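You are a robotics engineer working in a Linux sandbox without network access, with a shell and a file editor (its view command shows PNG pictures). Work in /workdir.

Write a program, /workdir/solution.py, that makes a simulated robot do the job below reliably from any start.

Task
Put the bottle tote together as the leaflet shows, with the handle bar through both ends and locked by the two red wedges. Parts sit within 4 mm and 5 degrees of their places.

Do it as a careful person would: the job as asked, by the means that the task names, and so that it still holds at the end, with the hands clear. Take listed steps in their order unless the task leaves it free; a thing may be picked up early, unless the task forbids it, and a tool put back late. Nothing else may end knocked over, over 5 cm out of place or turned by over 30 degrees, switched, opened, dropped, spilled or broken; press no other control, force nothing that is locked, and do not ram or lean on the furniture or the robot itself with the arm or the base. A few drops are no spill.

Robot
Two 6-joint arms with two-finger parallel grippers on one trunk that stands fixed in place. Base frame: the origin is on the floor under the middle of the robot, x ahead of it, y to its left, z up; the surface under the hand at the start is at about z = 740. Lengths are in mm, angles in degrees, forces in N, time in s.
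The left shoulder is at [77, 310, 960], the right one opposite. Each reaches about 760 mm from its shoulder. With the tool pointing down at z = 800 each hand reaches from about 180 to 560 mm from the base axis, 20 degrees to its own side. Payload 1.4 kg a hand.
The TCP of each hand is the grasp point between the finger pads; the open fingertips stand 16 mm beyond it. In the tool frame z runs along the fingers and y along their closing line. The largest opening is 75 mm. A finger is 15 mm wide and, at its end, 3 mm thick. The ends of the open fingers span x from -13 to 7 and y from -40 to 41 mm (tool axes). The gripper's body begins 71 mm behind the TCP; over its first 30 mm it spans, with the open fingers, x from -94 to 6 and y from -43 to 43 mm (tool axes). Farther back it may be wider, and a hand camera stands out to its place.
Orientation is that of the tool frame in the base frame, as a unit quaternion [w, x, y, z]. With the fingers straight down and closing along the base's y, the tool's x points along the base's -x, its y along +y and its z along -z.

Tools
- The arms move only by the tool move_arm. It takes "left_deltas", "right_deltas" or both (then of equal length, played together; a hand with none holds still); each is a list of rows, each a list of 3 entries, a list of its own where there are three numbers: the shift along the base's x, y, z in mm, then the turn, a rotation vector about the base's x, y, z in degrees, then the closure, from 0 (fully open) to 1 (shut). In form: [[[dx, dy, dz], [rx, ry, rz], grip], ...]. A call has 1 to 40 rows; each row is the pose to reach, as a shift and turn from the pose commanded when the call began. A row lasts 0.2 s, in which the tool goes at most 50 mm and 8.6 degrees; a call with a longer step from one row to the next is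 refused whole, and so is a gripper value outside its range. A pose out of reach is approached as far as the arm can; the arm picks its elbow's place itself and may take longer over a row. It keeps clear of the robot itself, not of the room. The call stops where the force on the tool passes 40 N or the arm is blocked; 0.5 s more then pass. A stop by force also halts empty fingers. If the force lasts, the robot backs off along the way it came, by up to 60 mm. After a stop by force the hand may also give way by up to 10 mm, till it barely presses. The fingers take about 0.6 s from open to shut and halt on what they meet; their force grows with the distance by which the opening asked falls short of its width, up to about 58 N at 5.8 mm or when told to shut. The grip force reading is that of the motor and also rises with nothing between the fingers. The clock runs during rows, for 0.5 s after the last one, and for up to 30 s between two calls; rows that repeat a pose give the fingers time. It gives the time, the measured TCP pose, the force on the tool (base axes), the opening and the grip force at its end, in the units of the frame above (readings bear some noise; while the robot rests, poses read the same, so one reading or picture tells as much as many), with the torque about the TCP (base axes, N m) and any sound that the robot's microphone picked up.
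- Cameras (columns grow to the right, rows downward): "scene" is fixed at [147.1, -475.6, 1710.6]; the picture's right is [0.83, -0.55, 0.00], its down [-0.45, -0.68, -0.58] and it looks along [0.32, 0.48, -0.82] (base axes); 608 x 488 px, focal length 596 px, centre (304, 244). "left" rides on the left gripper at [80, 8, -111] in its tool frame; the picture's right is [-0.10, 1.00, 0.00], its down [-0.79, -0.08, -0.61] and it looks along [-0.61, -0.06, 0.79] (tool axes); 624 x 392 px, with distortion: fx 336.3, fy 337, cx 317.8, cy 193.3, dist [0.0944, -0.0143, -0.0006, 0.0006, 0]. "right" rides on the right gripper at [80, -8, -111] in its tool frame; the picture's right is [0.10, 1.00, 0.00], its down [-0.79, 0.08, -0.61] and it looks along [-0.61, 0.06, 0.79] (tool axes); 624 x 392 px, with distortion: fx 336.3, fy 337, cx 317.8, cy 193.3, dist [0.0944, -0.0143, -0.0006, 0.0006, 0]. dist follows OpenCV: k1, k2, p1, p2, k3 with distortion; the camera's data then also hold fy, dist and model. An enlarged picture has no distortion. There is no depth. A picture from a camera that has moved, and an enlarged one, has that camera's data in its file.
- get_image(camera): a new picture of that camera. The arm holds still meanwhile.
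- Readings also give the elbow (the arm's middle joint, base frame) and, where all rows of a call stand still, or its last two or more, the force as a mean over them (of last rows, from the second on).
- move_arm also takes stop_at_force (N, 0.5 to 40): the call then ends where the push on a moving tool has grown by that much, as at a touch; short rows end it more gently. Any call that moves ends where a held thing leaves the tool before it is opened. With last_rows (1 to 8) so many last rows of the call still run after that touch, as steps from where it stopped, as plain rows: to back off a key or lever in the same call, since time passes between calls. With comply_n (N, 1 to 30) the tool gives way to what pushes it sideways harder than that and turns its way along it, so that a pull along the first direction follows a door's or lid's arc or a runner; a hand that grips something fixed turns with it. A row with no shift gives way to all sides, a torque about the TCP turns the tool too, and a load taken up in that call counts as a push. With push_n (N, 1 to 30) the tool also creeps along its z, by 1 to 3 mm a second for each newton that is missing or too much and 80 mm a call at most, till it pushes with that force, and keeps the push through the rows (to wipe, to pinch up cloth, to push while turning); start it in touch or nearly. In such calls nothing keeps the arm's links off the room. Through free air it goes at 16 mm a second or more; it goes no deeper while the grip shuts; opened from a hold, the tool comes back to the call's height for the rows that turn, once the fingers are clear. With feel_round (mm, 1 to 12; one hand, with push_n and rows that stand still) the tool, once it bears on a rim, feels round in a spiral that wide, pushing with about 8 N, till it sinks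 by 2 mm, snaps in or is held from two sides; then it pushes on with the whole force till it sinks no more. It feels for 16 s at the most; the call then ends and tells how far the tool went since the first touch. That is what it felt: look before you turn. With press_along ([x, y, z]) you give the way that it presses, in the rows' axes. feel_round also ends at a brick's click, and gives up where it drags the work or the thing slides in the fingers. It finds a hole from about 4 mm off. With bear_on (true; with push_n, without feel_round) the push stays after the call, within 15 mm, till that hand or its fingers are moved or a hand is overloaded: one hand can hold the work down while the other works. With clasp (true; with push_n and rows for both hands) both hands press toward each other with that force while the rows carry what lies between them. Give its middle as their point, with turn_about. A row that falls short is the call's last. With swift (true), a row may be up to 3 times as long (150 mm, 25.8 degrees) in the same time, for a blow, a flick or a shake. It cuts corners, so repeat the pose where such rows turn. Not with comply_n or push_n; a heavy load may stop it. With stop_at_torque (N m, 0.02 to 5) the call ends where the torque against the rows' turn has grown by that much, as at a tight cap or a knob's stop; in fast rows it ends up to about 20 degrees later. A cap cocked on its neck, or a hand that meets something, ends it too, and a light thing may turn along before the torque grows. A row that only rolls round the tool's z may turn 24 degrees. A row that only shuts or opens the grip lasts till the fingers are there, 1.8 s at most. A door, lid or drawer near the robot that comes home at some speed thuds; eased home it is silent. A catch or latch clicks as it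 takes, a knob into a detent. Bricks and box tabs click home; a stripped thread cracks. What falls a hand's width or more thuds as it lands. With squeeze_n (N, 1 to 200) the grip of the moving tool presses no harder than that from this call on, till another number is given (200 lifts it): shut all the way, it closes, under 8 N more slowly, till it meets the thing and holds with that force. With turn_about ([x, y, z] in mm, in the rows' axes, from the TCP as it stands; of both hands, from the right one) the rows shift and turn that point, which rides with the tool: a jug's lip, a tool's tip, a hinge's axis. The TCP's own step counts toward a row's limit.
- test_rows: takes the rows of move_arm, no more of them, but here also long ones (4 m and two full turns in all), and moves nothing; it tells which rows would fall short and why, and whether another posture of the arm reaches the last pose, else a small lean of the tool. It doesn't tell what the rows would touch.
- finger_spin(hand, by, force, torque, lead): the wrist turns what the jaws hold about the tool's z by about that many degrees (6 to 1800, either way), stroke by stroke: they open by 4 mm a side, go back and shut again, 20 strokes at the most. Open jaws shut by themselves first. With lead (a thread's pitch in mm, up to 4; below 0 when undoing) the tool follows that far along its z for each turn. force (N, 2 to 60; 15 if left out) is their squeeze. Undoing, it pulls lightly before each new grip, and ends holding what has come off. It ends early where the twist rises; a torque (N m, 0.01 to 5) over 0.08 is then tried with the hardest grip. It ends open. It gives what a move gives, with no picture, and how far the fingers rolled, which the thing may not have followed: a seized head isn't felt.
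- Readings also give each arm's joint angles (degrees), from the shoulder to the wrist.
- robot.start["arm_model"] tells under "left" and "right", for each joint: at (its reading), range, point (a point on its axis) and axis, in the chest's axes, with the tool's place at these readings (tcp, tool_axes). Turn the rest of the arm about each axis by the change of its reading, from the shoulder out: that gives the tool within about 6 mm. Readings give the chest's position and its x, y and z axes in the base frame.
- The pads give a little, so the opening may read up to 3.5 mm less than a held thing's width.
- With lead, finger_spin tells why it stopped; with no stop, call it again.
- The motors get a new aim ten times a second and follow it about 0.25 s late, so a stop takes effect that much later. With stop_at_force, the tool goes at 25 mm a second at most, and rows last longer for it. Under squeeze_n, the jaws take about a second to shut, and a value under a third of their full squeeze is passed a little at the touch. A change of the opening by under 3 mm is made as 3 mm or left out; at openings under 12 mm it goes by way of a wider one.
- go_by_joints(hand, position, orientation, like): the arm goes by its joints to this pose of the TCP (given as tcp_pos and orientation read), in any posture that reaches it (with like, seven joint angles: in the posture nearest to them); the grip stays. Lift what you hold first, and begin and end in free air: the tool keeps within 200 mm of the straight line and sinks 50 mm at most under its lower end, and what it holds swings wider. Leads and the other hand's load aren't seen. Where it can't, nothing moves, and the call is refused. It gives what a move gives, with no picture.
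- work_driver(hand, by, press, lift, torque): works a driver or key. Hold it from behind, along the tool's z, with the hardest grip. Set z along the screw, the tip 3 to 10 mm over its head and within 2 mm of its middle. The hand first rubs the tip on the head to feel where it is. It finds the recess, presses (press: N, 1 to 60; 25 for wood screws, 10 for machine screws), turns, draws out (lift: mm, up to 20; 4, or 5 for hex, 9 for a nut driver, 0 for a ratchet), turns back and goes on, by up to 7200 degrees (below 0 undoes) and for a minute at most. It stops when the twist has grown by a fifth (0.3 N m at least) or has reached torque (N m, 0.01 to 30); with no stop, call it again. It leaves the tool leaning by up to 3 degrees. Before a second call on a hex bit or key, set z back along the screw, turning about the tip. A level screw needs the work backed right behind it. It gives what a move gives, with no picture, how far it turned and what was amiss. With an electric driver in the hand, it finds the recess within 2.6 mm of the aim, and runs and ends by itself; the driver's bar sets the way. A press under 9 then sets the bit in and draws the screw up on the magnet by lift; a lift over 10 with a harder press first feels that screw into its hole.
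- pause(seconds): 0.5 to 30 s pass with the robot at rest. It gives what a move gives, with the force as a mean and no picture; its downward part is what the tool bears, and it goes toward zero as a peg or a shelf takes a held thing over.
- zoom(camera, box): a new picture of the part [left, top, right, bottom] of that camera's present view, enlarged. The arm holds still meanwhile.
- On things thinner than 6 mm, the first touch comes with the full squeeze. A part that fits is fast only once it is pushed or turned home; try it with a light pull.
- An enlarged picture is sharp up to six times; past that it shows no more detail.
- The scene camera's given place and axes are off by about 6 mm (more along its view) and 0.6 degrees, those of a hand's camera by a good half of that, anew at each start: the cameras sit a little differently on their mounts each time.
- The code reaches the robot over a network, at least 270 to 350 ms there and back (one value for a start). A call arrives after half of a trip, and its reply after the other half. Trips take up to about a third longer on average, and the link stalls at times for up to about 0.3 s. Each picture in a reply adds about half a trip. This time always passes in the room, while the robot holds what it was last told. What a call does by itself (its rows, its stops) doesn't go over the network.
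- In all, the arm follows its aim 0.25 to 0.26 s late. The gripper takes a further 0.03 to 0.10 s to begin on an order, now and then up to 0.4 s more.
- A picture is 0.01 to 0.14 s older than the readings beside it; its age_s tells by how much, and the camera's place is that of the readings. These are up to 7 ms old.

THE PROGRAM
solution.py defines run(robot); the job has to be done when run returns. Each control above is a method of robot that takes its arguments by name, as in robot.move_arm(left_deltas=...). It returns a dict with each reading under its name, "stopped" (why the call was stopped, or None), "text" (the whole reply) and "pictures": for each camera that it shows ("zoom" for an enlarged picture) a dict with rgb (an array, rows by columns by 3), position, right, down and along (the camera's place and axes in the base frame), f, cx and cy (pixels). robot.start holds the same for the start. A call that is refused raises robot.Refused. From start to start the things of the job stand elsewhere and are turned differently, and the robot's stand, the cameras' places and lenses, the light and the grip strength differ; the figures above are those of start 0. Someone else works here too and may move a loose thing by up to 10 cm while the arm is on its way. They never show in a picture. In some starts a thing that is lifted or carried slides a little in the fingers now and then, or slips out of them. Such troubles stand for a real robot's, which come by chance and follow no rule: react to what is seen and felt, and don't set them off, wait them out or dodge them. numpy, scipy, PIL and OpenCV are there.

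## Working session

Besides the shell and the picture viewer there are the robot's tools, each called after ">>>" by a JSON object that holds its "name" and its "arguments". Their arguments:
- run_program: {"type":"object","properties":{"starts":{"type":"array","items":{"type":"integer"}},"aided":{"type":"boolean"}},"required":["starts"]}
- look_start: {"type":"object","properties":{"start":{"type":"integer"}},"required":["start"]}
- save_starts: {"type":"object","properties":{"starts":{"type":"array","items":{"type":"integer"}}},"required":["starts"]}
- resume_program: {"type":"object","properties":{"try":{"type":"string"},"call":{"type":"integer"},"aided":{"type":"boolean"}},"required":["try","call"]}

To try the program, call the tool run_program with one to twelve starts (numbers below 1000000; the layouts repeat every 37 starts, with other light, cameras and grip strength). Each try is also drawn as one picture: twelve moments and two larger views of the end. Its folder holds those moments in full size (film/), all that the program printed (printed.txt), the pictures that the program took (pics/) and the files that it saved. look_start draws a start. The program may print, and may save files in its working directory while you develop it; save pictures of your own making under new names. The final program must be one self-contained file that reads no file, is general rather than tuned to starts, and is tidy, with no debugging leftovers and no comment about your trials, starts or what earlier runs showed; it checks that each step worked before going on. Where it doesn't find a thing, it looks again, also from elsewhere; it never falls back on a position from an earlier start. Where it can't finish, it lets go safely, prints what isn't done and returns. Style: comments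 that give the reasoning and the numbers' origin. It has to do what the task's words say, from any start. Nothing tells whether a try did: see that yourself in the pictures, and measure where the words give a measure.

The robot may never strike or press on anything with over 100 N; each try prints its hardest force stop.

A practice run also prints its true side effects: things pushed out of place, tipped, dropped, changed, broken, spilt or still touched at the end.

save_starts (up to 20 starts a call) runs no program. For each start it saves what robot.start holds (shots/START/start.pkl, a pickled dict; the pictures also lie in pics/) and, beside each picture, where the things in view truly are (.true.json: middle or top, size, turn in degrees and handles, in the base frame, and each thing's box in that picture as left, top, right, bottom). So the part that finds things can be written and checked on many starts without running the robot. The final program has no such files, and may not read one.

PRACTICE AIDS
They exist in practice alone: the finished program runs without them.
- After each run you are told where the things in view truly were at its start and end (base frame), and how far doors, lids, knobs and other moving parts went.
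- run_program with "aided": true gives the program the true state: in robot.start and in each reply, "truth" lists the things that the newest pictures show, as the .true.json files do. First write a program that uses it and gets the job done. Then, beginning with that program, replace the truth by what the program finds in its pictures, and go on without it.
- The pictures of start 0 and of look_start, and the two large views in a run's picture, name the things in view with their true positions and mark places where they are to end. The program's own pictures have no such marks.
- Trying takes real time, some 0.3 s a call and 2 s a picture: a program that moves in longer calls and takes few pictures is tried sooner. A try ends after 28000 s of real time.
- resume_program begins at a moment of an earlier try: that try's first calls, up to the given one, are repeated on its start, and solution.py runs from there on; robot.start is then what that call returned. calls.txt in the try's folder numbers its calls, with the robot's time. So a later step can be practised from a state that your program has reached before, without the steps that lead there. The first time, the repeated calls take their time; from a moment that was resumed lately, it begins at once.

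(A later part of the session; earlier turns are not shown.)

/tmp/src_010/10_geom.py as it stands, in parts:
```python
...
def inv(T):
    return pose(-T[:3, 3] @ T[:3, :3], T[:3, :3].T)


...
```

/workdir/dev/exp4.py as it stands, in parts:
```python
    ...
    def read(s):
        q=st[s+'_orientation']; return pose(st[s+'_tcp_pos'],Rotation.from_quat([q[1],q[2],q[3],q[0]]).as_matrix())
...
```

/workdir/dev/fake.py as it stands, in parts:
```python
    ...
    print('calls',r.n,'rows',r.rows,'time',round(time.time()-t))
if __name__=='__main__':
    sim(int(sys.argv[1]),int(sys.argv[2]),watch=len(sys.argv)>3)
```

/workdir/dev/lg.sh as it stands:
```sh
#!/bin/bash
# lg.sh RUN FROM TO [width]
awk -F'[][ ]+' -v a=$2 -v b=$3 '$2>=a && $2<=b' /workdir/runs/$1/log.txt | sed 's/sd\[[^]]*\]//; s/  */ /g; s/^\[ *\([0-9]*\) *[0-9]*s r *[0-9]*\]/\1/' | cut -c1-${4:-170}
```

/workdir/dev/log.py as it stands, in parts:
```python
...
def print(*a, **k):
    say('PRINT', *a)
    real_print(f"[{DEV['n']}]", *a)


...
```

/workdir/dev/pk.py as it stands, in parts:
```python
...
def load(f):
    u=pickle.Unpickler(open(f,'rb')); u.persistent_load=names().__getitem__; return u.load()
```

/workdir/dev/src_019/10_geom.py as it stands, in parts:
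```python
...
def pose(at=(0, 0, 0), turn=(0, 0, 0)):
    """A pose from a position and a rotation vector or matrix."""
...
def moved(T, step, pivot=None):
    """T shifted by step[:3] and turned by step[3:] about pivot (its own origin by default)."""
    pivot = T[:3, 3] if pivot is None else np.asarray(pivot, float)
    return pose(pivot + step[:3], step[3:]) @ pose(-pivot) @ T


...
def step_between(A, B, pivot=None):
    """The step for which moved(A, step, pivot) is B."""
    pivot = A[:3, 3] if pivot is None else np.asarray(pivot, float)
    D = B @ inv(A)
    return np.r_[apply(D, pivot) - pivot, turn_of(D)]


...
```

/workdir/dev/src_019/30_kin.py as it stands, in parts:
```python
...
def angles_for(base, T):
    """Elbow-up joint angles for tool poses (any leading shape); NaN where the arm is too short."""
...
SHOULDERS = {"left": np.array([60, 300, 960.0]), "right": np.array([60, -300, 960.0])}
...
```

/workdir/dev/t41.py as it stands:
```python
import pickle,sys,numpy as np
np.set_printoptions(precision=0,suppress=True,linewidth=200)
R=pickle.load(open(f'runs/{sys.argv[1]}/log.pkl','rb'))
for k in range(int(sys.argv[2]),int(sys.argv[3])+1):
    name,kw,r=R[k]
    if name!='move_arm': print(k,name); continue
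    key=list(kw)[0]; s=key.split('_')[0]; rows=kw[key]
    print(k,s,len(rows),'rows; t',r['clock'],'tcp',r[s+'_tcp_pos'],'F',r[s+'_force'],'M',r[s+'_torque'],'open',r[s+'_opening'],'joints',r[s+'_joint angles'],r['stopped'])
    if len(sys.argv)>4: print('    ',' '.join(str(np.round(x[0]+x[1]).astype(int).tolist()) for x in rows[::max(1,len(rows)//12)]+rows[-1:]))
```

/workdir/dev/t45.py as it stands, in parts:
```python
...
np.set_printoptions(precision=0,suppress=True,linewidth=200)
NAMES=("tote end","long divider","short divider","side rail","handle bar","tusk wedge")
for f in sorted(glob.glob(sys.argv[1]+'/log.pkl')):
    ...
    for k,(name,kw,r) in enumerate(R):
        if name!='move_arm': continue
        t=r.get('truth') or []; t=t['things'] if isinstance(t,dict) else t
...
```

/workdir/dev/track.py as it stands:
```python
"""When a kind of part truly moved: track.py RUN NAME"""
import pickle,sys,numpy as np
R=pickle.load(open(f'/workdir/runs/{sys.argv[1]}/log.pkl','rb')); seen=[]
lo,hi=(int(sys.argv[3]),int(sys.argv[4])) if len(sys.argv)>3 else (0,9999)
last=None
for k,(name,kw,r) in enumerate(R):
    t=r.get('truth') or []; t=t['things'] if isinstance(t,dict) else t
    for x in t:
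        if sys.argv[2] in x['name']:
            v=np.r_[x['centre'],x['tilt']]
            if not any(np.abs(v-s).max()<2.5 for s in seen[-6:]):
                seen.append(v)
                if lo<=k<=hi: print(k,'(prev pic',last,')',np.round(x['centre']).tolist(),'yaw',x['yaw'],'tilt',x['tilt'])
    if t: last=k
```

```bash
cd /workdir && dev/lg.sh 019_start39 186 345 210 | grep -v "look [lr]:[0-9/.]*$" | sed 's/short divider/SD/g' | head -70; python3 dev/track.py 019_start39 "short divider" 180 400
```

```text
193 spot SD True 6 [ 13.9 167.8 21.3] yaw -174.9 up [-5.1 56.5] ERR [-0.1 -0.2 0.3] yaw 0.1 truetilt 82
193 SD TAKE left SD cost 6.3 act 0.0 at [-56. 11. 34.] z [-0.0, -1.0, -0.0] x [ 1. -0. 0.] open 75 back 45.0
197 distrust left 1.5
198 look l:62/0.60 s:102/0.91 | SD 37/0.71 w0.33 [ 13.9 167.7 21.4] yaw -175.1 up [-4.8 56.8] ERR [-0.1 -0.3 0.4] yaw -0.1 truetilt 82
206 PRINT the fingers shut to 0 mm on a width of 68 mm
206 SD TAKE left SD cost 8.3 act 0.0 at [-54. 11. 34.] z [-0.17, -0.98, -0.0] x [ 1. -0.2 0. ] open 75 back 75.0
209 look l:72/0.97 s:119/0.91 | SD 52/0.88 w0.77 [ 22.9 172.1 21.4] yaw -180.0 up [ 0. 57.3] ERR [-0.1 0.1 0.4] yaw 0.0 truetilt 90
209 PRINT the SD has moved
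209 SD TAKE left SD cost 3.7 act 0.0 at [16. 8. 34.] z [-0.5, -0.87, -0.0] x [ 0.9 -0.5 0. ] open 75 back 60.0
212 look l:117/0.95 s:126/0.93 | SD 53/0.95 w0.91 [ 23.1 172.1 21.1] yaw 180.0 up [ 0. 57.3] ERR [0.1 0.1 0.1] yaw -0.0 truetilt 90
220 PRINT the fingers shut to 0 mm on a width of 68 mm
220 SD TAKE left SD cost 3.7 act 0.0 at [20. 5. 34.] z [-0.94, -0.34, -0.0] x [ 0.3 -0.9 0. ] open 75 back 75.0
223 look l:89/0.82 s:150/0.91 | SD 57/0.85 w0.68 [ 18.4 165.5 20.8] yaw -163.6 up [-16. 54.4] ERR [ 0.4 -0.5 -0.2] yaw 0.4 truetilt 82
223 PRINT the SD has moved
223 PRINT there is no grasp that gets the SD to its place
223 DRAG left SD [ 7.8 29. 0. ] z [0.12, -0.2, -0.97] cost -4.3
227 look l:346/0.95 s:207/0.90 | SD 94/0.98 w0.85 [ 18.5 165.6 20.6] yaw -163.7 up [-15.9 54.4] ERR [ 0.5 -0.4 -0.4] yaw 0.3 truetilt 82
243 spot SD True 3 [ 18. 166.4 20.8] yaw -162.6 up [-17.2 54.4] ERR [ 0. -0.6 -0.2] yaw 0.4 truetilt 84
243 SD TAKE left SD cost 4.4 act 0.0 at [-32. 6. 34.] z [-0.0, -1.0, -0.0] x [ 1. -0. 0.] open 75 back 75.0
246 look l:99/0.94 | SD 18/1.00 w1.00 [ 18.3 166.5 20.7] yaw -162.4 up [-17.4 54.3] ERR [ 0.3 -0.5 -0.3] yaw 0.6 truetilt 84
254 PRINT the fingers shut to 0 mm on a width of 68 mm
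254 SD TAKE left SD cost 7.4 act 0.0 at [-32. 6. 34.] z [-0.0, -1.0, -0.0] x [ 1. -0. 0.] open 75 back 75.0
256 look l:93/0.90 | SD 8/0.67 w0.39 [ -0.6 170.5 19.7] yaw -153.4 up [-25.8 50.3] ERR [-0.6 8.5 -2.3] yaw -6.4 truetilt 90
256 PRINT the SD has moved
256 SD TAKE left SD cost 4.6 act 0.0 at [-17. 8. 34.] z [-0.5, -0.87, -0.0] x [ 0.9 -0.5 0. ] open 75 back 60.0
260 look l:169/0.92 s:108/0.93 | SD 40/1.00 w1.00 [ 0.5 161.8 21.7] yaw -147.4 up [-30.9 48.3] ERR [ 0.5 -0.2 -0.3] yaw -0.4 truetilt 90
260 PRINT the SD has moved
260 SD TAKE left SD cost 11.0 act 0.0 at [-54. 11. 34.] z [-0.17, -0.98, -0.0] x [ 1. -0.2 0. ] open 75 back 60.0
263 look l:126/0.98 s:117/0.94 | SD 35/1.00 w1.00 [ -5.4 162.9 21.8] yaw -143.6 up [-34. 46.1] ERR [-0.4 -0.1 -0.2] yaw 0.4 truetilt 90
271 PRINT the fingers shut to 0 mm on a width of 68 mm
271 SD TAKE left SD cost 10.7 act 0.0 at [-32. 6. 34.] z [-0.0, -1.0, -0.0] x [ 1. -0. 0.] open 75 back 60.0
274 look l:162/0.95 s:135/0.87 | SD 37/0.97 w0.84 [-17.1 162.7 22.1] yaw -143.7 up [-33.9 46.2] ERR [-0.1 -0.3 0.1] yaw 0.3 truetilt 90
282 PRINT the fingers shut to 0 mm on a width of 68 mm
282 SD TAKE left SD cost 13.8 act 0.0 at [-32. 6. 34.] z [-0.0, -1.0, -0.0] x [ 1. -0. 0.] open 75 back 60.0
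285 look l:159/0.79 s:117/0.62 | SD 3/0.14 w0.15 [-42.1 141.7 17.4] yaw -138.6 up [-38.5 42. ] ERR [-35.1 -46.3 -4.6] yaw 39.4 truetilt 90
285 PRINT the SD isn't where it was
293 spot SD False 3 [-17.1 162.7 22.1] yaw -143.7 up [-33.9 46.2] ERR [-10.1 -25.3 0.1] yaw 34.3 truetilt 90
300 spot SD True 6 [ -7.2 187.4 22. ] yaw 2.2 up [-2.2 57.3] ERR [-0.2 -0.6 -0. ] yaw 0.2 truetilt 90
300 SD TAKE left SD cost 3.4 act 0.0 at [-2. -7. 34.] z [0.17, 0.98, 0.0] x [-1. 0.2 0. ] open 75 back 60.0
304 look l:151/0.92 s:148/0.94 | SD 66/0.99 w0.98 [ -7.1 187.5 21.8] yaw 2.1 up [-2.1 57.3] ERR [-0.1 -0.5 -0.2] yaw 0.1 truetilt 90
312 PRINT the fingers shut to 17 mm on a width of 68 mm
312 SD TAKE left SD cost 4.0 act 0.0 at [22. -7. 34.] z [0.0, 1.0, 0.0] x [-1. 0. 0.] open 75 back 60.0
315 look l:100/0.85 s:111/0.78 | SD 6/0.17 w0.13 [-50.5 188.5 26.4] yaw 1.3 up [-0.7 57.2] ERR [-41.5 -20.5 -7.6] yaw 1.3 truetilt 180
315 PRINT the SD isn't where it was
318 !! None clock: 962.0 | left_tcp_pos: [552.4, 260.8, 1000.0] | left_orientation: [0.081, 0.867, 0.488, 0.065] | left_force: [-1.4, 0.5, -1.3] | left_torque: [-0.03, -0.23, -0.01] | left_opening: 75.0 | left_
318 PRINT the left arm was stopped: out of reach
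325 spot SD True 3 [ -9.2 208.9 34.1] yaw -179.9 up [-0.1 -0.2] ERR [-0.2 -0.1 0.1] yaw 0.1 truetilt 180
325 SD TAKE left SD cost 1.1 act 0.0 at [ 3. 0. 20.] z [-0.34, 0.0, 0.94] x [ 0.9 -0. 0.3] open 30 back 60.0
329 look l:215/0.89 s:174/0.96 | SD 44/0.96 w0.87 [ -9.2 209.1 33.7] yaw -179.8 up [ 0.3 -0. ] ERR [-0.2 0.1 -0.3] yaw 0.2 truetilt 180
334 gripped 7.3 of 8.0 lag [-0.8 0.8 -0.8 0.8 0.8 -0.8]
335 PRINT Not finished: the SD couldn't be put in. Still to go in: SD, rail, rail, handle bar, wedge, wedge
341 !! None clock: 1050.8 | left_tcp_pos: [185.3, -12.7, 835.4] | left_orientation: [0.094, 0.701, 0.62, -0.339] | left_force: [-0.9, 0.4, 1.1] | left_torque: [0.01, 0.0, 0.06] | left_opening: 24.4 | left_grasp
341 PRINT the left arm was stopped: out of reach
341 END
199 (prev pic 198 ) [491.0, 218.0, 780.0] yaw 6.0 tilt 90
200 (prev pic 199 ) [498.0, 222.0, 776.0] yaw 0.0 tilt 90
215 (prev pic 214 ) [495.0, 223.0, 777.0] yaw 2.0 tilt 90
216 (prev pic 215 ) [488.0, 224.0, 781.0] yaw 5.0 tilt 90
217 (prev pic 216 ) [485.0, 218.0, 781.0] yaw -4.0 tilt 90
219 (prev pic 218 ) [494.0, 216.0, 776.0] yaw 18.0 tilt 78
220 (prev pic 219 ) [493.0, 216.0, 776.0] yaw 16.0 tilt 82
248 (prev pic 247 ) [490.0, 211.0, 778.0] yaw 30.0 tilt 81
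249 (prev pic 248 ) [489.0, 211.0, 777.0] yaw 28.0 tilt 90
251 (prev pic 250 ) [475.0, 212.0, 777.0] yaw 33.0 tilt 90
261 (prev pic 260 ) [470.0, 213.0, 777.0] yaw 36.0 tilt 90
272 (prev pic 271 ) [458.0, 213.0, 777.0] yaw 36.0 tilt 90
277 (prev pic 276 ) [502.0, 240.0, 816.0] yaw 38.0 tilt 90
279 (prev pic 278 ) [483.0, 234.0, 813.0] yaw 0.0 tilt 90
280 (prev pic 279 ) [473.0, 234.0, 801.0] yaw 0.0 tilt 90
281 (prev pic 280 ) [473.0, 238.0, 797.0] yaw 0.0 tilt 90
282 (prev pic 281 ) [468.0, 238.0, 777.0] yaw 2.0 tilt 90
306 (prev pic 305 ) [466.0, 252.0, 781.0] yaw 0.0 tilt 135
307 (prev pic 306 ) [467.0, 255.0, 784.0] yaw -6.0 tilt 142
308 (prev pic 307 ) [465.0, 259.0, 788.0] yaw -11.0 tilt 158
309 (prev pic 308 ) [466.0, 259.0, 789.0] yaw 0.0 tilt 180
334 (prev pic 333 ) [466.0, 263.0, 789.0] yaw -1.0 tilt 175
335 (prev pic 334 ) [435.0, 262.0, 815.0] yaw -2.0 tilt 168
336 (prev pic 335 ) [252.0, -54.0, 808.0] yaw -92.0 tilt 174
337 (prev pic 336 ) [251.0, -55.0, 778.0] yaw -92.0 tilt 174
338 (prev pic 337 ) [230.0, -57.0, 778.0] yaw -94.0 tilt 169
339 (prev pic 338 ) [234.0, -55.0, 773.0] yaw -93.0 tilt 163
340 (prev pic 339 ) [205.0, -51.0, 774.0] yaw -91.0 tilt 180
341 (prev pic 340 ) [166.0, -51.0, 754.0] yaw -90.0 tilt 107
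```

```bash
cd /workdir && python3 dev/t41.py 019_start39 194 222 | cut -c1-170; ls runs/019_start39/L19* runs/019_start39/L2[0-2]*
```

```text
194 right 22 rows; t 556.4 tcp [397.8, -423.9, 1079.1] F [2.3, -0.2, 1.1] M [-0.06, -0.03, 0.02] open 75.0 joints [-9.3, 16.8, 0.0, 64.5, 84.6, 103.5, -41.8] None
195 right 21 rows; t 561.4 tcp [183.7, -533.2, 1040.3] F [1.2, 0.3, 1.0] M [0.01, 0.0, -0.02] open 75.0 joints [-62.0, -0.2, 0.0, 90.1, 79.8, 90.1, 0.2] None
196 left 26 rows; t 567.5 tcp [559.3, 205.3, 831.9] F [-3.6, 0.5, -0.6] M [-0.04, -0.12, -0.01] open 75.0 joints [12.1, 67.4, 0.0, 33.1, 71.3, 98.3, 15.5] None
197 get_image
198 zoom
199 left 3 rows; t 573.2 tcp [575.3, 204.0, 808.7] F [-28.8, 5.4, 1.0] M [0.13, -0.35, -0.02] open 75.0 joints [11.3, 70.0, 0.0, 33.2, 65.9, 96.0, 14.0] None
200 left 5 rows; t 575.5 tcp [566.5, 207.5, 771.6] F [3.4, 0.0, 0.1] M [-0.01, 0.04, 0.02] open 75.0 joints [11.2, 71.6, 0.0, 38.4, 61.4, 96.2, 13.8] None
201 left 5 rows; t 577.4 tcp [579.0, 206.8, 786.6] F [-0.6, -0.6, 0.2] M [-0.03, 0.03, 0.01] open 75.0 joints [10.8, 68.1, 0.0, 42.0, 57.1, 95.7, 13.6] None
202 left 6 rows; t 579.4 tcp [578.5, 208.7, 780.6] F [-2.8, 0.3, 0.1] M [-0.01, 0.0, -0.02] open 75.0 joints [10.7, 68.9, 0.0, 41.7, 57.0, 95.9, 13.7] None
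203 left 3 rows; t 581.4 tcp [576.6, 208.5, 777.2] F [0.6, -1.0, 1.1] M [-0.01, 0.01, -0.03] open 0.0 joints [10.8, 69.1, 0.0, 42.2, 56.7, 96.1, 13.7] None
204 left 2 rows; t 582.7 tcp [584.1, 207.5, 777.0] F [1.2, 0.2, 8.7] M [0.08, 0.64, -0.03] open 0.0 joints [10.9, 67.0, 0.0, 46.5, 51.6, 96.4, 13.6] None
205 left 2 rows; t 584.3 tcp [595.2, 218.6, 780.2] F [-2.8, 2.4, 3.9] M [-0.12, 0.04, -0.03] open 74.8 joints [10.0, 66.9, 0.0, 46.2, 49.9, 97.9, 12.9] None
206 left 7 rows; t 586.5 tcp [610.7, 207.5, 810.0] F [0.1, 0.2, -1.1] M [-0.06, -0.03, -0.02] open 75.0 joints [10.9, 61.3, 0.0, 51.5, 43.4, 98.2, 13.5] None
207 left 14 rows; t 591.3 tcp [557.8, 200.4, 853.9] F [0.5, -0.5, -0.2] M [-0.01, 0.01, 0.0] open 75.0 joints [13.1, 47.0, 0.0, 67.4, 44.5, 99.2, 14.3] None
208 get_image
209 zoom
210 left 17 rows; t 601.6 tcp [501.3, 209.5, 839.2] F [0.2, 0.0, 0.1] M [-0.04, 0.01, 0.01] open 75.0 joints [11.8, 31.2, 0.0, 98.9, 23.6, 93.1, 10.1] None
211 zoom
212 zoom
213 left 5 rows; t 606.4 tcp [502.2, 208.4, 833.0] F [0.0, 0.8, -0.2] M [-0.01, -0.03, 0.03] open 75.0 joints [11.7, 31.8, 0.0, 99.5, 22.1, 92.4, 9.5] None
214 left 6 rows; t 608.5 tcp [518.1, 207.7, 804.2] F [-0.4, 0.5, 0.4] M [-0.01, 0.01, 0.01] open 75.0 joints [11.5, 37.1, 0.0, 98.7, 16.3, 92.6, 8.9] None
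215 left 6 rows; t 610.5 tcp [532.6, 206.1, 799.3] F [0.7, -0.8, 1.5] M [0.06, -0.02, -0.08] open 75.0 joints [11.5, 38.8, 0.0, 97.9, 12.8, 93.1, 8.8] None
216 left 9 rows; t 613.1 tcp [528.9, 208.3, 798.8] F [0.0, -0.4, -0.1] M [0.03, -0.06, -0.03] open 75.0 joints [11.3, 38.6, 0.0, 98.1, 13.6, 93.2, 9.0] None
217 left 3 rows; t 615.1 tcp [526.5, 209.7, 798.2] F [0.5, 0.5, 0.6] M [0.0, -0.01, 0.01] open 0.0 joints [11.3, 38.6, 0.0, 98.0, 14.4, 93.4, 9.0] None
218 left 3 rows; t 616.6 tcp [555.2, 204.3, 791.1] F [-0.9, -0.1, 0.4] M [0.0, -0.03, -0.01] open 0.0 joints [11.1, 41.0, 0.0, 98.9, 3.7, 93.0, 9.0] None
219 left 2 rows; t 618.4 tcp [556.1, 203.5, 791.2] F [0.9, -0.3, 0.4] M [0.02, 0.03, 0.02] open 75.0 joints [11.2, 41.0, 0.0, 99.1, 3.2, 93.1, 9.2] None
220 left 9 rows; t 621.1 tcp [550.4, 202.3, 827.3] F [0.5, -0.4, 0.1] M [0.0, -0.03, 0.0] open 75.0 joints [11.5, 32.9, 0.0, 107.4, -3.7, 93.5, 10.1] None
221 left 29 rows; t 630.1 tcp [441.1, 208.6, 839.5] F [1.2, 0.2, -1.3] M [-0.01, -0.01, 0.0] open 75.0 joints [18.8, 17.7, 0.0, 154.5, -57.9, 104.8, 8.5] None
222 zoom
runs/019_start39/L192.jpg
runs/019_start39/L198.jpg
runs/019_start39/L209.jpg
runs/019_start39/L212.jpg
runs/019_start39/L223.jpg
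runs/019_start39/L227.jpg
```

```bash
cd /workdir && cat > dev/t46.py <<'E'
"""The summed commands against the readings."""
import pickle,sys,glob,numpy as np
exec(''.join(open(f).read() for f in sorted(glob.glob('src/1[0]*.py'))))
np.set_printoptions(precision=1,suppress=True,linewidth=200)
def series(run):
    R=pickle.load(open(f'{run}/log.pkl','rb'))
    def rd(r,s):
        w,x,y,z=r[s+'_orientation']; return pose(r[s+'_tcp_pos'],Rotation.from_quat([x,y,z,w]).as_matrix())
    aim={s:rd(R[0][2],s) for s in('left','right')}
    for k,(name,kw,r) in enumerate(R):
        if name!='move_arm': continue
        s=list(kw)[0].split('_')[0]; row=kw[s+'_deltas'][-1]
        aim[s]=moved(aim[s],np.r_[row[0],row[1]]); off=step_between(aim[s],rd(r,s))
        yield k,s,off,r,kw[s+'_deltas']
        if r['stopped'] or 'out of reach' in r['text']: aim[s]=rd(r,s)
if __name__=='__main__':
  if len(sys.argv)>2:
    for k,s,off,r,rows in series('runs/'+sys.argv[1]):
        if int(sys.argv[2])<=k<=int(sys.argv[3]): print(k,s,len(rows),off,r[s+'_joint angles'],r['stopped'],[l for l in r['text'].split('\n') if not l.startswith(('clock','left_','right_','chest','truth'))][:2])
  else:
    for d in sorted(glob.glob(sys.argv[1])):
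        try: S=list(series(d))
        except Exception: continue
        bad=[(k,s[0],round(np.linalg.norm(o[:3])),round(np.linalg.norm(o[3:]),1)) for k,s,o,r,_ in S if np.linalg.norm(o[3:])>4 or np.linalg.norm(o[:3])>22]
        if bad: print(d[5:],len(bad),str(bad[:5]).replace('np.float64',''))
E
python3 dev/t46.py 019_start39 180 222 | cut -c1-220; python3 dev/t46.py 'runs/01[6-9]_*'
```

```text
180 left 22 [-0.3  1.1 -0.7 -0.   0.3 -0.4] [-62.1, -0.1, 0.0, 90.3, 80.3, 89.9, -0.3] None ["left joints allow a turn about the tool's z of: [120.0, -120.0]"]
181 right 27 [-2.3 -0.7 -0.5  0.2  0.  -0.2] [3.9, 12.8, 0.0, 82.1, 72.9, 107.3, -49.6] None ["right joints allow a turn about the tool's z of: [180.0, -60.0]"]
182 right 27 [-2.6 -1.9  1.8 -0.4 -0.3 -0. ] [68.4, 54.5, 0.0, 40.3, 69.7, 124.2, -105.4] None ["right joints allow a turn about the tool's z of: [20.0, -10.0]"]
185 right 25 [ 0.5  0.2  0.1 -0.2  0.4  0.2] [-8.1, 13.0, 0.0, 73.1, 82.1, 104.2, -41.1] None ["right joints allow a turn about the tool's z of: [170.0, -70.0]"]
186 right 25 [-0.5 -1.2 -0.1 -0.1  0.2  0.2] [-62.1, -0.1, 0.0, 90.2, 79.6, 90.0, 0.1] None ["right joints allow a turn about the tool's z of: [120.0, -120.0]"]
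187 left 14 [ 0.7  1.7 -0.3  0.4 -0.2  0.1] [-34.0, 33.0, 0.0, 95.3, 68.6, 39.2, 39.2] None ["left joints allow a turn about the tool's z of: [160.0, -80.0]"]
189 left 14 [ 0.9  0.3 -1.1 -0.1 -0.2  0.1] [-62.1, -0.2, 0.0, 89.7, 80.1, 90.1, 0.0] None ["left joints allow a turn about the tool's z of: [120.0, -120.0]"]
190 right 24 [-1.  -0.5  0.6  0.  -0.  -0.3] [-6.0, 16.6, 0.0, 70.8, 78.6, 109.0, -43.1] None ["right joints allow a turn about the tool's z of: [170.0, -70.0]"]
191 right 24 [ 1.9 -2.5  2.7  0.2 -0.  -0.3] [68.0, 54.8, 0.0, 39.3, 69.7, 123.5, -105.6] None ["right joints allow a turn about the tool's z of: [10.0, -10.0]"]
194 right 22 [ 0.4 -0.6  0.3 -0.2  0.3  0.2] [-9.3, 16.8, 0.0, 64.5, 84.6, 103.5, -41.8] None ["right joints allow a turn about the tool's z of: [170.0, -70.0]"]
195 right 21 [-0.2 -0.9  0.7 -0.2  0.3  0.1] [-62.0, -0.2, 0.0, 90.1, 79.8, 90.1, 0.2] None ["right joints allow a turn about the tool's z of: [120.0, -120.0]"]
196 left 26 [12.9 -2.8 -0.3 -0.9 -3.   0.1] [12.1, 67.4, 0.0, 33.1, 71.3, 98.3, 15.5] None ["left joints allow a turn about the tool's z of: [130.0, -100.0]"]
199 left 3 [ 22.5  -5.1 -20.4  -0.8  -5.6   0.3] [11.3, 70.0, 0.0, 33.2, 65.9, 96.0, 14.0] None ["left joints allow a turn about the tool's z of: [130.0, -100.0]"]
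200 left 5 [ 17.7  -5.1 -32.7  -0.3  -4.2   0. ] [11.2, 71.6, 0.0, 38.4, 61.4, 96.2, 13.8] None ["left joints allow a turn about the tool's z of: [130.0, -100.0]"]
201 left 5 [ 26.2  -6.8 -13.8  -1.4  -7.1   0.1] [10.8, 68.1, 0.0, 42.0, 57.1, 95.7, 13.6] None ["left joints allow a turn about the tool's z of: [130.0, -100.0]"]
202 left 6 [ 29.4  -7.2 -10.   -1.6  -7.8   0.3] [10.7, 68.9, 0.0, 41.7, 57.0, 95.9, 13.7] None ["left joints allow a turn about the tool's z of: [130.0, -100.0]"]
203 left 3 [ 27.5  -7.4 -13.4  -1.3  -7.4   0.3] [10.8, 69.1, 0.0, 42.2, 56.7, 96.1, 13.7] None ["left joints allow a turn about the tool's z of: [130.0, -100.0]"]
204 left 2 [ 8.1 -2.7  1.2 -0.6 -3.2 -0. ] [10.9, 67.0, 0.0, 46.5, 51.6, 96.4, 13.6] None ["left joints allow a turn about the tool's z of: [130.0, -100.0]"]
205 left 2 [19.2  8.4  4.4  0.7 -5.6  0.5] [10.0, 66.9, 0.0, 46.2, 49.9, 97.9, 12.9] None ["left joints allow a turn about the tool's z of: [130.0, -100.0]"]
206 left 7 [ 25.   -6.2 -17.4  -1.1  -6.6  -0.3] [10.9, 61.3, 0.0, 51.5, 43.4, 98.2, 13.5] None ["left joints allow a turn about the tool's z of: [130.0, -100.0]"]
207 left 14 [ 25.9  -4.8 -16.   -1.3  -7.    0. ] [13.1, 47.0, 0.0, 67.4, 44.5, 99.2, 14.3] None ["left joints allow a turn about the tool's z of: [130.0, -100.0]"]
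210 left 17 [ 26.8  -4.1 -16.   -1.5  -6.6   0.7] [11.8, 31.2, 0.0, 98.9, 23.6, 93.1, 10.1] None ["left joints allow a turn about the tool's z of: [130.0, -110.0]"]
213 left 5 [ 25.9  -4.8 -16.6  -2.   -6.6   0.5] [11.7, 31.8, 0.0, 99.5, 22.1, 92.4, 9.5] None ["left joints allow a turn about the tool's z of: [130.0, -110.0]"]
214 left 6 [31.4 -7.4 -6.5 -2.6 -8.4  0.1] [11.5, 37.1, 0.0, 98.7, 16.3, 92.6, 8.9] None ["left joints allow a turn about the tool's z of: [130.0, -110.0]"]
215 left 6 [ 41.3  -9.2  -2.   -2.7 -10.6   0. ] [11.5, 38.8, 0.0, 97.9, 12.8, 93.1, 8.8] None ["left joints allow a turn about the tool's z of: [130.0, -110.0]"]
216 left 9 [35.3 -6.3 -8.9 -2.  -9.   0.3] [11.3, 38.6, 0.0, 98.1, 13.6, 93.2, 9.0] None ["left joints allow a turn about the tool's z of: [130.0, -110.0]"]
217 left 3 [32.9 -4.9 -9.5 -1.7 -8.3  0.2] [11.3, 38.6, 0.0, 98.0, 14.4, 93.4, 9.0] None ["left joints allow a turn about the tool's z of: [130.0, -110.0]"]
218 left 3 [ 27.   -5.2 -11.   -2.   -6.8   0. ] [11.1, 41.0, 0.0, 98.9, 3.7, 93.0, 9.0] None ["left joints allow a turn about the tool's z of: [130.0, -110.0]"]
219 left 2 [ 27.9  -6.  -10.9  -1.9  -7.3   0.2] [11.2, 41.0, 0.0, 99.1, 3.2, 93.1, 9.2] None ["left joints allow a turn about the tool's z of: [130.0, -110.0]"]
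220 left 9 [ 27.9  -4.5 -15.6  -1.8  -6.9   0.4] [11.5, 32.9, 0.0, 107.4, -3.7, 93.5, 10.1] None ["left joints allow a turn about the tool's z of: [130.0, -110.0]"]
221 left 29 [ 26.6  -5.  -14.5  -1.7  -6.7  -0.3] [18.8, 17.7, 0.0, 154.5, -57.9, 104.8, 8.5] None ["left joints allow a turn about the tool's z of: [130.0, -110.0]"]
017_start6 1 [(373, 'l', 320, (28.8))]
017_start9 1 [(309, 'r', 38, (26.6))]
018_start1 1 [(312, 'r', 4, (17.4))]
018_start11 1 [(157, 'l', 218, (45.3))]
018_start17 3 [(134, 'r', 22, (5.7)), (242, 'r', 83, (10.3)), (372, 'r', 17, (4.7))]
019_start37 1 [(256, 'r', 204, (29.0))]
019_start38 2 [(513, 'l', 89, (116.7)), (577, 'l', 33, (6.4))]
019_start39 92 [(199, 'l', 31, (5.7)), (200, 'l', 38, (4.2)), (201, 'l', 30, (7.2)), (202, 'l', 32, (7.9)), (203, 'l', 31, (7.6))]
019_start40 1 [(158, 'r', 50, (87.2))]
019_start41 2 [(370, 'r', 58, (4.4)), (384, 'r', 129, (3.5))]
019_start42 2 [(40, 'l', 110, (31.2)), (46, 'l', 22, (6.5))]
019_start46 2 [(215, 'l', 25, (4.5)), (216, 'l', 27, (4.8))]
```

```bash
cd /workdir && python3 - <<'E'
import pickle,numpy as np
R=pickle.load(open('runs/019_start39/log.pkl','rb'))
for k in (196,199,318):
    n,kw,r=R[k]; print(k,[x for x in r if x not in('pictures','truth','text')]); print('\n'.join(l[:200] for l in r['text'].split('\n') if not l.startswith(('right','truth','chest'))))
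print(np.round(R[196][1]['left_deltas'][-1][:2],1), [np.round(x[:2],1).tolist() for x in R[199][1]['left_deltas']])
E
sed -n '196p;199p' runs/019_start39/calls.txt | cut -c1-200; python3 dev/t46.py 019_start46 210 220 | cut -c1-120;  python3 dev/t46.py 018_start1 308 316 | cut -c1-120; python3 dev/t46.py 018_start17 130 140 | cut -c1-120; python3 dev/t46.py 019_start38 572 582 | cut -c1-120
```

```text
196 ['stopped', 'clock', 'left_tcp_pos', 'left_orientation', 'left_force', 'left_mean force', 'left_torque', 'left_opening', 'left_grasp_force', 'left_joint angles', 'left_elbow', 'right_tcp_pos', 'right_orientation', 'right_force', 'right_mean force', 'right_torque', 'right_opening', 'right_grasp_force', 'right_joint angles', 'right_elbow', "left joints allow a turn about the tool's z of", 'chest position', 'chest axes']
clock: 567.5
left_tcp_pos: [559.3, 205.3, 831.9]
left_orientation: [0.086, -0.035, 0.994, 0.054]
left_force: [-3.6, 0.5, -0.6]
left_mean force: [-2.84, 0.71, -0.38]
left_torque: [-0.04, -0.12, -0.01]
left_opening: 75.0
left_grasp_force: 0.1
left_joint angles: [12.1, 67.4, 0.0, 33.1, 71.3, 98.3, 15.5]
left_elbow: [318.0, 245.0, 1061.0]
left joints allow a turn about the tool's z of: [130.0, -100.0]
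199 ['stopped', 'clock', 'left_tcp_pos', 'left_orientation', 'left_force', 'left_torque', 'left_opening', 'left_grasp_force', 'left_joint angles', 'left_elbow', 'right_tcp_pos', 'right_orientation', 'right_force', 'right_torque', 'right_opening', 'right_grasp_force', 'right_joint angles', 'right_elbow', "left joints allow a turn about the tool's z of", 'chest position', 'chest axes']
clock: 573.2
left_tcp_pos: [575.3, 204.0, 808.7]
left_orientation: [0.105, -0.029, 0.994, 0.031]
left_force: [-28.8, 5.4, 1.0]
left_torque: [0.13, -0.35, -0.02]
left_opening: 75.0
left_grasp_force: 0.0
left_joint angles: [11.3, 70.0, 0.0, 33.2, 65.9, 96.0, 14.0]
left_elbow: [323.1, 247.1, 1050.1]
left joints allow a turn about the tool's z of: [130.0, -100.0]
318 ['stopped', 'clock', 'left_tcp_pos', 'left_orientation', 'left_force', 'left_torque', 'left_opening', 'left_grasp_force', 'left_joint angles', 'left_elbow', 'left hand out of reach, approached as far as the arm can', 'right_tcp_pos', 'right_orientation', 'right_force', 'right_torque', 'right_opening', 'right_grasp_force', 'right_joint angles', 'right_elbow', "left joints allow a turn about the tool's z of", 'chest position', 'chest axes']
clock: 962.0
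left_tcp_pos: [552.4, 260.8, 1000.0]
left_orientation: [0.081, 0.867, 0.488, 0.065]
left_force: [-1.4, 0.5, -1.3]
left_torque: [-0.03, -0.23, -0.01]
left_opening: 75.0
left_grasp_force: 0.1
left_joint angles: [8.3, 38.5, 0.0, 49.9, 80.0, 87.2, -112.7]
left_elbow: [242.1, 273.0, 1166.9]
left hand out of reach, approached as far as the arm can: row 1 (row 1: joint 4 at its end (1 is at the shoulder); short by 18.0 mm and 3.0 degrees)
left joints allow a turn about the tool's z of: [0.0, 0.0]
[[ 364.5 -324.4 -210.5]
 [   4.     6.6  -57.6]] [[[9.2, -0.9, -2.3], [-1.8, -1.1, -0.5]], [[6.3, 1.0, -3.1], [-2.6, 0.4, -1.0]], [[6.3, 1.0, -3.1], [-2.6, 0.4, -1.0]]]
196 567.5 s move_arm
199 573.2 s move_arm
211 left 2 [-1.2  1.2  0.6  0.1 -0.2 -0.2] [7.9, 58.2, 0.0, 53.1, 54.5, 67.9, 7.2] None ["left joints allow a turn about
212 left 6 [-1.2  0.4  2.7 -0.3 -0.2 -0. ] [9.5, 63.7, 0.0, 50.4, 50.2, 68.5, 9.2] None ["left joints allow a turn about
213 left 3 [-1.9  0.2  4.  -0.  -0.4 -0. ] [10.1, 65.2, 0.0, 49.6, 49.4, 68.9, 9.6] None ["left joints allow a turn abou
214 left 2 [ 0.5 -0.1  2.3 -0.2 -0.1 -0. ] [9.9, 66.8, 0.0, 46.9, 51.5, 68.4, 9.4] None ["left joints allow a turn about
215 left 25 [21.4  0.7 12.  -1.2 -4.3  0.6] [11.0, 48.1, 0.0, 85.3, 26.4, 68.9, 11.3] None ["left joints allow a turn ab
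216 left 24 [24.  -0.8 11.8 -1.2 -4.6  0.5] [13.4, 34.1, 0.0, 111.5, 13.0, 69.9, 13.6] None ["left joints allow a turn a
217 left 3 [-1.1  1.7 -3.4  0.1  0.9 -0.1] [13.3, 33.6, 0.0, 110.0, 16.0, 69.9, 13.4] None ["left joints allow a turn ab
218 left 2 [ 1.6  0.5 -0.2 -0.1 -0.  -0.3] [13.2, 33.7, 0.0, 109.3, 16.6, 69.9, 13.3] None ["left joints allow a turn ab
219 left 2 [ 1.6  0.5 -0.2 -0.1 -0.  -0.3] [13.2, 33.7, 0.0, 109.3, 16.6, 69.9, 13.3] None ["left joints allow a turn ab
220 left 9 [ 1.   0.4 -1.5 -0.   0.3 -0.1] [9.7, 23.6, 0.0, 111.4, 26.5, 68.3, 9.6] None ["left joints allow a turn abou
312 right 34 [-3.1  1.5 -1.9 -0.  17.2  2.8] [-24.6, 32.1, 0.0, 151.1, -86.1, 62.1, 94.8] None ['right hand out of reach
313 left 21 [-0.1 -1.4 -0.7  0.4  0.5 -0.1] [-8.7, 2.1, 0.0, 96.1, 49.8, 110.6, -40.2] None ["left joints allow a turn a
314 left 21 [ 0.9  0.5 -0.5  0.1  0.2 -0.3] [-61.9, -0.3, 0.0, 89.7, 80.1, 89.9, 0.1] None ["left joints allow a turn ab
315 right 24 [ 1.7 -2.  -0.2 -0.5  0.  -1.4] [-10.5, -2.0, 0.0, 152.1, 6.1, 21.8, 90.7] None ["right joints allow a turn
316 left 40 [ 1.3  0.2  2.4 -0.  -0.   0.4] [34.2, -14.0, 0.0, 132.5, -42.8, 21.6, -10.9] None ["left joints allow a tur
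132 right 2 [-0.4  1.2  3.6  0.  -0.3  0.1] [37.7, 59.8, 0.0, 44.6, 70.8, 90.5, -53.0] None ["right joints allow a turn 
133 right 2 [-0.3  1.   2.2 -0.1 -0.1  0.1] [37.7, 60.2, 0.0, 44.0, 71.1, 90.5, -53.0] None ["right joints allow a turn 
134 right 7 [17.3 13.7  0.7  3.4 -4.5 -0.1] [37.6, 61.8, 0.0, 31.2, 77.1, 90.5, -53.1] None ["right joints allow a turn 
138 right 34 [ 0.2  1.1 -0.7  0.4  0.2  0.6] [-61.9, -0.2, 0.0, 90.4, 79.9, 90.3, -0.1] None ["right joints allow a turn
139 left 16 [-0.3  1.5 -0.4 -0.2 -0.   0.2] [23.8, 0.6, 0.0, 139.2, 1.1, 105.1, 16.7] None ["left joints allow a turn ab
574 left 3 [ 1.3  0.8  1.6 -0.  -0.1  0.2] [-4.3, 32.9, 0.0, 94.7, 42.7, 87.6, -46.0] None ["left joints allow a turn ab
575 left 6 [ 1.1 -0.2  3.2  0.2 -0.2 -0. ] [-3.7, 37.8, 0.0, 96.0, 36.3, 87.6, -44.9] None ["left joints allow a turn ab
576 left 3 [-0.4 -0.1  2.6  0.1 -0.   0. ] [-3.6, 39.5, 0.0, 96.1, 34.4, 87.5, -44.8] None ["left joints allow a turn ab
577 left 36 [30.7  1.1 11.8  0.8 -6.4 -0.6] [-5.0, 22.3, 0.0, 127.4, 13.7, 87.0, -47.0] None ["left joints allow a turn 
578 left 3 [-3.  -1.1 -3.3 -0.1  0.7  0. ] [-5.0, 21.0, 0.0, 127.0, 15.8, 86.8, -47.1] None ["left joints allow a turn a
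579 left 2 [-0.7 -0.3 -1.6  0.2 -0.1  0.3] [-5.0, 20.7, 0.0, 127.0, 15.8, 86.8, -47.1] None ["left joints allow a turn a
580 left 2 [-0.7 -0.3 -1.6  0.2 -0.1  0.3] [-5.0, 20.7, 0.0, 127.0, 15.8, 86.8, -47.1] None ["left joints allow a turn a
581 left 9 [-0.5 -0.8 -2.4  0.2  0.2  0.3] [-5.9, 9.2, 0.0, 125.9, 28.1, 86.6, -47.8] None ["left joints allow a turn ab
582 left 12 [ 0.6 -0.9 -0.9  0.1  0.1  0.1] [-14.7, 6.1, 0.0, 115.5, 43.8, 79.8, -101.3] None ["left joints allow a turn
```

View /workdir/runs/019_start39/L198.jpg

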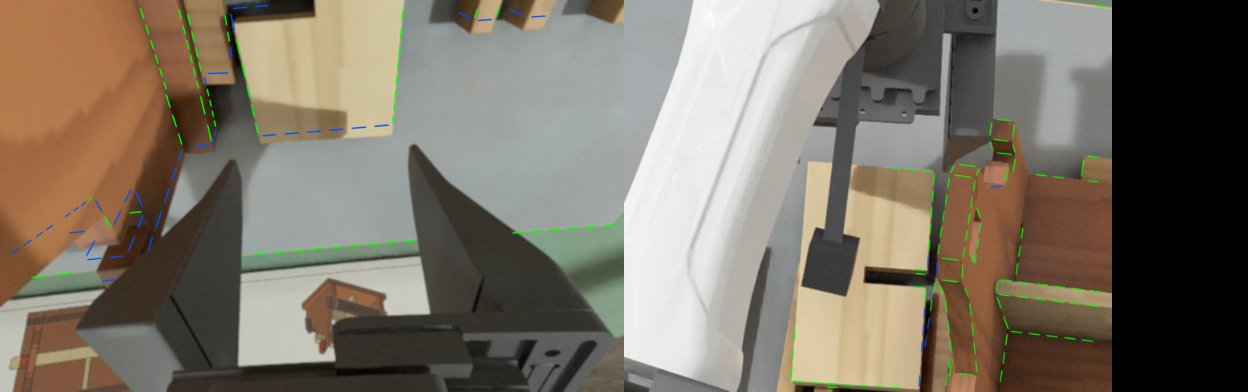

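```bash
cd /workdir && cat > dev/t47.py <<'E'
import pickle,sys,glob,numpy as np
sys.path.insert(0,'dev')
exec(''.join(open(f).read() for f in sorted(glob.glob('src/[13][0]*.py'))))
from t46 import series
def rd(r,s):
    w,x,y,z=r[s+'_orientation']; return pose(r[s+'_tcp_pos'],Rotation.from_quat([x,y,z,w]).as_matrix())
if len(sys.argv)>2:
  for k,s,off,r,rows in series('runs/'+sys.argv[1]):
    if int(sys.argv[2])<=k<=int(sys.argv[3]):
        T=rd(r,s); aim=inv(moved(np.eye(4),off*0))@T
        aim=pose(T[:3,3]-off[:3],Rotation.from_rotvec(-off[3:],degrees=True).as_matrix()@T[:3,:3])
        print(k,s,'aim',angles_for(SHOULDERS[s],aim),'read-aim',angles_for(SHOULDERS[s],T)-angles_for(SHOULDERS[s],aim))
else:
  out=[]
  for d in sorted(glob.glob(sys.argv[1])):
    try: S=list(series(d))
    except Exception: continue
    for k,s,off,r,rows in S:
        T=rd(r,s); aim=pose(T[:3,3]-off[:3],Rotation.from_rotvec(-off[3:],degrees=True).as_matrix()@T[:3,:3])
        a=angles_for(SHOULDERS[s],aim)
        if not a[2]>-54 and d!='runs/019_start39': out.append((a[2],d[5:],k,off,angles_for(SHOULDERS[s],T)[2],'reach' in r['text']))
  out.sort(key=lambda x:np.nan_to_num(x[0],nan=-99))
  print(len(out))
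  for o in out[:14]+out[14::max(1,len(out)//14)]: print('%.1f'%o[0],*o[1:4],'%.1f'%o[4],o[5])
E
python3 dev/t47.py 019_start39 196 207; python3 dev/t47.py 'runs/01[6-9]_*'; python3 - <<'E'
import pickle
s=pickle.load(open('shots/0/start.pkl','rb'))
print([(j['at'],j['range']) for j in s['arm_model']['left']['joints']] if 'joints' in s['arm_model']['left'] else s['arm_model']['left'].keys())
E
```

```text
196 left aim [-12.2  67.8 -57.6  74.8   8.6 -15.5] read-aim [ 0.1 -0.1  0.1 -3.1 -0.2 -0.1]
199 left aim [-11.2  71.7 -64.7  77.7   5.8 -13.7] read-aim [ -0.1  -1.8   8.1 -11.9   0.3  -0.4]
200 left aim [-10.9  70.  -55.6  71.1   5.7 -13.4] read-aim [-0.3  1.5  4.3 -9.9  0.5 -0.3]
201 left aim [-10.7  69.2 -53.3  68.3   5.6 -13.3] read-aim [ -0.2  -1.3   5.6 -11.5   0.   -0.3]
202 left aim [-10.6  70.2 -52.9  68.2   6.  -13.2] read-aim [ -0.1  -1.3   4.6 -11.2  -0.   -0.4]
203 left aim [-10.6  70.2 -52.9  68.2   6.  -13.2] read-aim [ -0.2  -1.2   5.1 -11.5   0.1  -0.5]
204 left aim [-10.7  69.4 -48.1  57.1   6.3 -13.5] read-aim [-0.1 -2.3  4.5 -5.5  0.1 -0.1]
205 left aim [-10.7  69.4 -48.1  57.1   6.3 -13.5] read-aim [ 0.7 -2.5  4.5 -7.5  1.6  0.6]
206 left aim [-10.7  61.1 -43.3  55.1   8.1 -13.7] read-aim [ -0.2   0.1   5.  -11.8   0.1   0.2]
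207 left aim [-13.1  47.4 -27.8  56.6   8.8 -14.4] read-aim [  0.   -0.3   5.1 -12.    0.3   0.1]
112
-68.8 019_start41 378 [-2.2  0.2  0.9 -0.1  0.2 -0.2] -64.4 False
-68.1 018_start2 326 [ -3.4  -1.5 -12.   -0.3   1.5  -0.2] -71.6 False
-67.4 017_start18 375 [-2.1 -0.9 -0.7 -0.4  0.7 -0.2] -69.0 False
-66.7 019_start38 193 [-0.2 -3.8 -3.1 -0.4  0.4 -0.2] -64.8 False
-63.8 017_start15 238 [ 3.4 -2.   4.3 -0.3 -0.9  0. ] -66.1 False
-62.3 018_start2 323 [ 0.4 -0.8 -2.3  0.3  0.3 -0. ] -66.0 False
-62.2 019_start41 375 [-1.8 -0.3  2.6 -0.1  0.1  0.2] -61.2 False
-62.1 016_start0 363 [-3.3 -1.6 -7.9 -0.5  0.8  0. ] -60.6 False
-61.9 018_start17 313 [-0.7 -2.3 -1.1 -0.6  0.1 -0.2] -61.0 False
-61.8 019_start55 280 [ 0.2  0.1 -0.2 -0.2  0.2 -0.2] -61.6 False
-61.6 019_start50 398 [ 2.5 -1.9  4.5 -0.1 -0.9  0. ] -61.4 False
-61.2 018_start6 162 [-0.3  0.3 -1.1 -0.3 -0.1 -0.2] -58.5 False
-61.2 018_start2 324 [ 4.4 -1.9  8.1 -0.2 -1.5 -0.2] -60.3 False
-61.2 018_start2 325 [ 4.  -1.9  7.3 -0.2 -1.1 -0.2] -61.5 False
-61.0 018_start1 143 [ 0.7 -0.7  1.7  0.2  0.   0. ] -61.5 False
-59.1 017_start15 236 [ 2.8 -0.6  4.8 -0.5 -0.6  0.2] -61.6 False
-58.6 018_start10 240 [ 0.8  0.8  1.6 -0.2 -0.1  0.1] -60.0 False
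-57.7 016_start0 361 [-0.1 -1.3 -0.2  0.1 -0.1 -0.2] -57.3 False
-57.1 018_start11 369 [ -0.9  -0.7 -11.2  -0.5   0.9   0.2] -58.7 False
-56.6 017_start15 132 [-0.8 -0.4 -2.4  0.1  0.3  0. ] -55.4 False
-56.3 019_start50 330 [ 0.2 -0.3 -2.   0.   0.3  0.3] -56.3 False
-56.0 017_start11 279 [-0.6  0.5 -2.4  0.2  0.3 -0. ] -56.3 False
-55.4 017_start18 114 [-0.8 -1.5 -1.5 -0.1  0.1 -0.1] -54.8 False
-55.1 019_start50 400 [ 2.2 -3.3  4.5 -0.2 -0.6  0. ] -56.2 False
-54.8 017_start15 239 [-0.6 -1.   3.4  0.1 -0.3  0. ] -53.8 False
-54.2 019_start45 399 [-0.1 -0.4 -1.1  0.1  0.1 -0.1] -54.1 False
-54.1 017_start10 150 [ 1.  -1.1 -0.3 -0.5 -0.  -0.2] -54.9 False
dict_keys(['at', 'range', 'point', 'axis', 'slides', 'tcp', 'tool_axes'])
```

```bash
cd /workdir && python3 - <<'E'
import sys,glob,numpy as np
sys.path.insert(0,'dev'); sys.argv=['x']
from t46 import series
A=[]
for d in sorted(glob.glob('runs/01[6-9]_*')):
    if d.endswith(('019_start39',)): continue
    try: S=list(series(d))
    except Exception: continue
    for k,s,o,r,rows in S:
        if len(rows)>3 and rows[-1]==rows[-3] and not r['stopped'] and np.linalg.norm(rows[-1][0])>20: A.append((np.linalg.norm(o[:3]),np.linalg.norm(o[3:]),r[s+'_opening']<30,d[5:],k))
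a=np.array([x[:3] for x in A],float)
for h in (0,1): print(h,(a[:,2]==h).sum(),np.percentile(a[a[:,2]==h,:2],[50,90,99,99.7],axis=0).round(1).tolist())
print([(round(x[0]),round(x[1],1),x[3],x[4]) for x in sorted(A,key=lambda x:-x[1])[:14]])
E
dev/lg.sh 019_start55 440 500 200 | grep -v "look [lr]:[0-9/.]*$" | head -24; python3 dev/track.py 019_start55 "handle bar" 430 500
```

```text
0 2002 [[1.8, 0.4], [3.3, 0.6], [5.1, 1.1], [5.9, 1.4]]
1 586 [[2.4, 0.5], [9.0, 1.8], [13.9, 2.4], [28.3, 5.2]]
[(110, np.float64(31.2), '019_start42', 40), (33, np.float64(6.4), '019_start38', 577), (27, np.float64(4.8), '019_start46', 216), (14, np.float64(2.8), '018_start9', 77), (14, np.float64(2.7), '019_start55', 326), (13, np.float64(2.4), '017_start9', 85), (10, np.float64(2.4), '019_start40', 80), (11, np.float64(2.4), '017_start10', 82), (12, np.float64(2.3), '019_start55', 39), (14, np.float64(2.3), '017_start18', 38), (10, np.float64(2.3), '019_start40', 41), (13, np.float64(2.3), '017_start3', 37), (11, np.float64(2.3), '018_start19', 40), (16, np.float64(2.3), '017_start18', 79)]
444 look r:85/0.88 l:168/0.77 s:172/0.82 | rail 1 101/0.94 w0.70 [-66.7 0.9 78.1] yaw 89.9 up [-0.5 0.1] ERR [ 0.3 -0.1 0.1] yaw -0.1 truetilt 0
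444 handle bar TAKE right bar cost 11.6 act 2.0 at [126. -0. 11.] z [-0.87, 0.5, 0.0] x [ 0.5 0.9 -0. ] open 33 back 60.0
450 look r:62/0.53 s:159/0.91 | bar 70/0.74 w0.23 [ 165.1 -280.1 23.4] yaw -90.0 up [-0.2 0.1] ERR [ 0.1 -0.1 0.4] yaw 0.0 truetilt 0
458 PRINT the fingers shut to 0 mm on a width of 22 mm
458 handle bar TAKE right bar cost 12.3 act 5.0 at [124. -14. 11.] z [-0.64, 0.77, 0.0] x [-0.8 -0.6 0. ] open 44 back 60.0
462 look r:28/0.33 s:142/0.89 | bar 55/0.85 w0.59 [ 171.3 -266.4 22.3] yaw -82.7 up [-0.1 0.8] ERR [ 0.3 -1.4 -0.7] yaw -0.7 truetilt 0
462 PRINT the bar has moved
462 handle bar TAKE right bar cost 7.5 act 5.0 at [ 2. 0. 28.] z [-0.17, -0.0, -0.98] x [-1. 0. 0.2] open 42 back 60.0
466 look r:131/0.98 s:138/0.91 | bar 152/0.94 w0.47 [ 171.4 -266.4 22.6] yaw -82.4 up [-0. 0.] ERR [ 0.4 -1.4 -0.4] yaw -0.4 truetilt 0
473 PRINT the fingers shut to 0 mm on a width of 20 mm
473 handle bar TAKE right bar cost 7.5 act 4.0 at [ 0. -18. 11.] z [0.0, 1.0, 0.0] x [-1. 0. 0.] open 44 back 60.0
477 look r:207/0.98 s:149/0.91 | bar 154/0.93 w0.69 [ 184.9 -262.4 23.5] yaw -81.9 up [-0.7 -0.1] ERR [-0.1 0.6 0.5] yaw 0.1 truetilt 0
477 PRINT the bar has moved
477 handle bar TAKE right bar cost 7.3 act 3.0 at [ 20. -18. 11.] z [0.0, 1.0, 0.0] x [-1. 0. 0.] open 44 back 60.0
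480 look r:98/0.99 s:133/0.89 | bar 94/0.91 w0.66 [ 185.1 -263.2 22.9] yaw -81.9 up [-0.4 0. ] ERR [ 0.1 -0.2 -0.1] yaw 0.1 truetilt 0
485 gripped 21.3 of 22.0 lag [-0.1 0.1 0.1 0. 0.1 -0.1]
486 handle bar PASS left bar cost 7.7 act 0.0 at [129. -2. 11.] z [-0.64, -0.77, -0.0] x [-0.8 0.6 0. ] open 38 back 60.0
489 watcher [-463.7 21.3 423.3]
493 look r:23/0.92 l:326/0.70 s:85/0.88 | bar 158/0.84 w0.69 [-244. -57.2 223.6] yaw 105.4 up [-55.7 -13.5] ERR [0. 0.8 1.6] yaw 0.4 truetilt 91
497 look l:11/0.79 r:22/0.88 s:76/0.90 | bar 82/0.90 w0.83 [-244. -57. 223.5] yaw 105.5 up [-55.9 -12.4] ERR [0. 1. 1.5] yaw -0.5 truetilt 91
452 (prev pic 451 ) [691.0, -177.0, 778.0] yaw -89.0 tilt 0
453 (prev pic 452 ) [693.0, -171.0, 778.0] yaw -86.0 tilt 0
455 (prev pic 454 ) [696.0, -165.0, 778.0] yaw -82.0 tilt 0
470 (prev pic 469 ) [710.0, -163.0, 778.0] yaw -82.0 tilt 0
485 (prev pic 484 ) [715.0, -162.0, 780.0] yaw -81.0 tilt 20
486 (prev pic 485 ) [712.0, -162.0, 797.0] yaw -81.0 tilt 20
487 (prev pic 486 ) [449.0, -129.0, 857.0] yaw -37.0 tilt 35
488 (prev pic 487 ) [281.0, 42.0, 976.0] yaw 105.0 tilt 90
```

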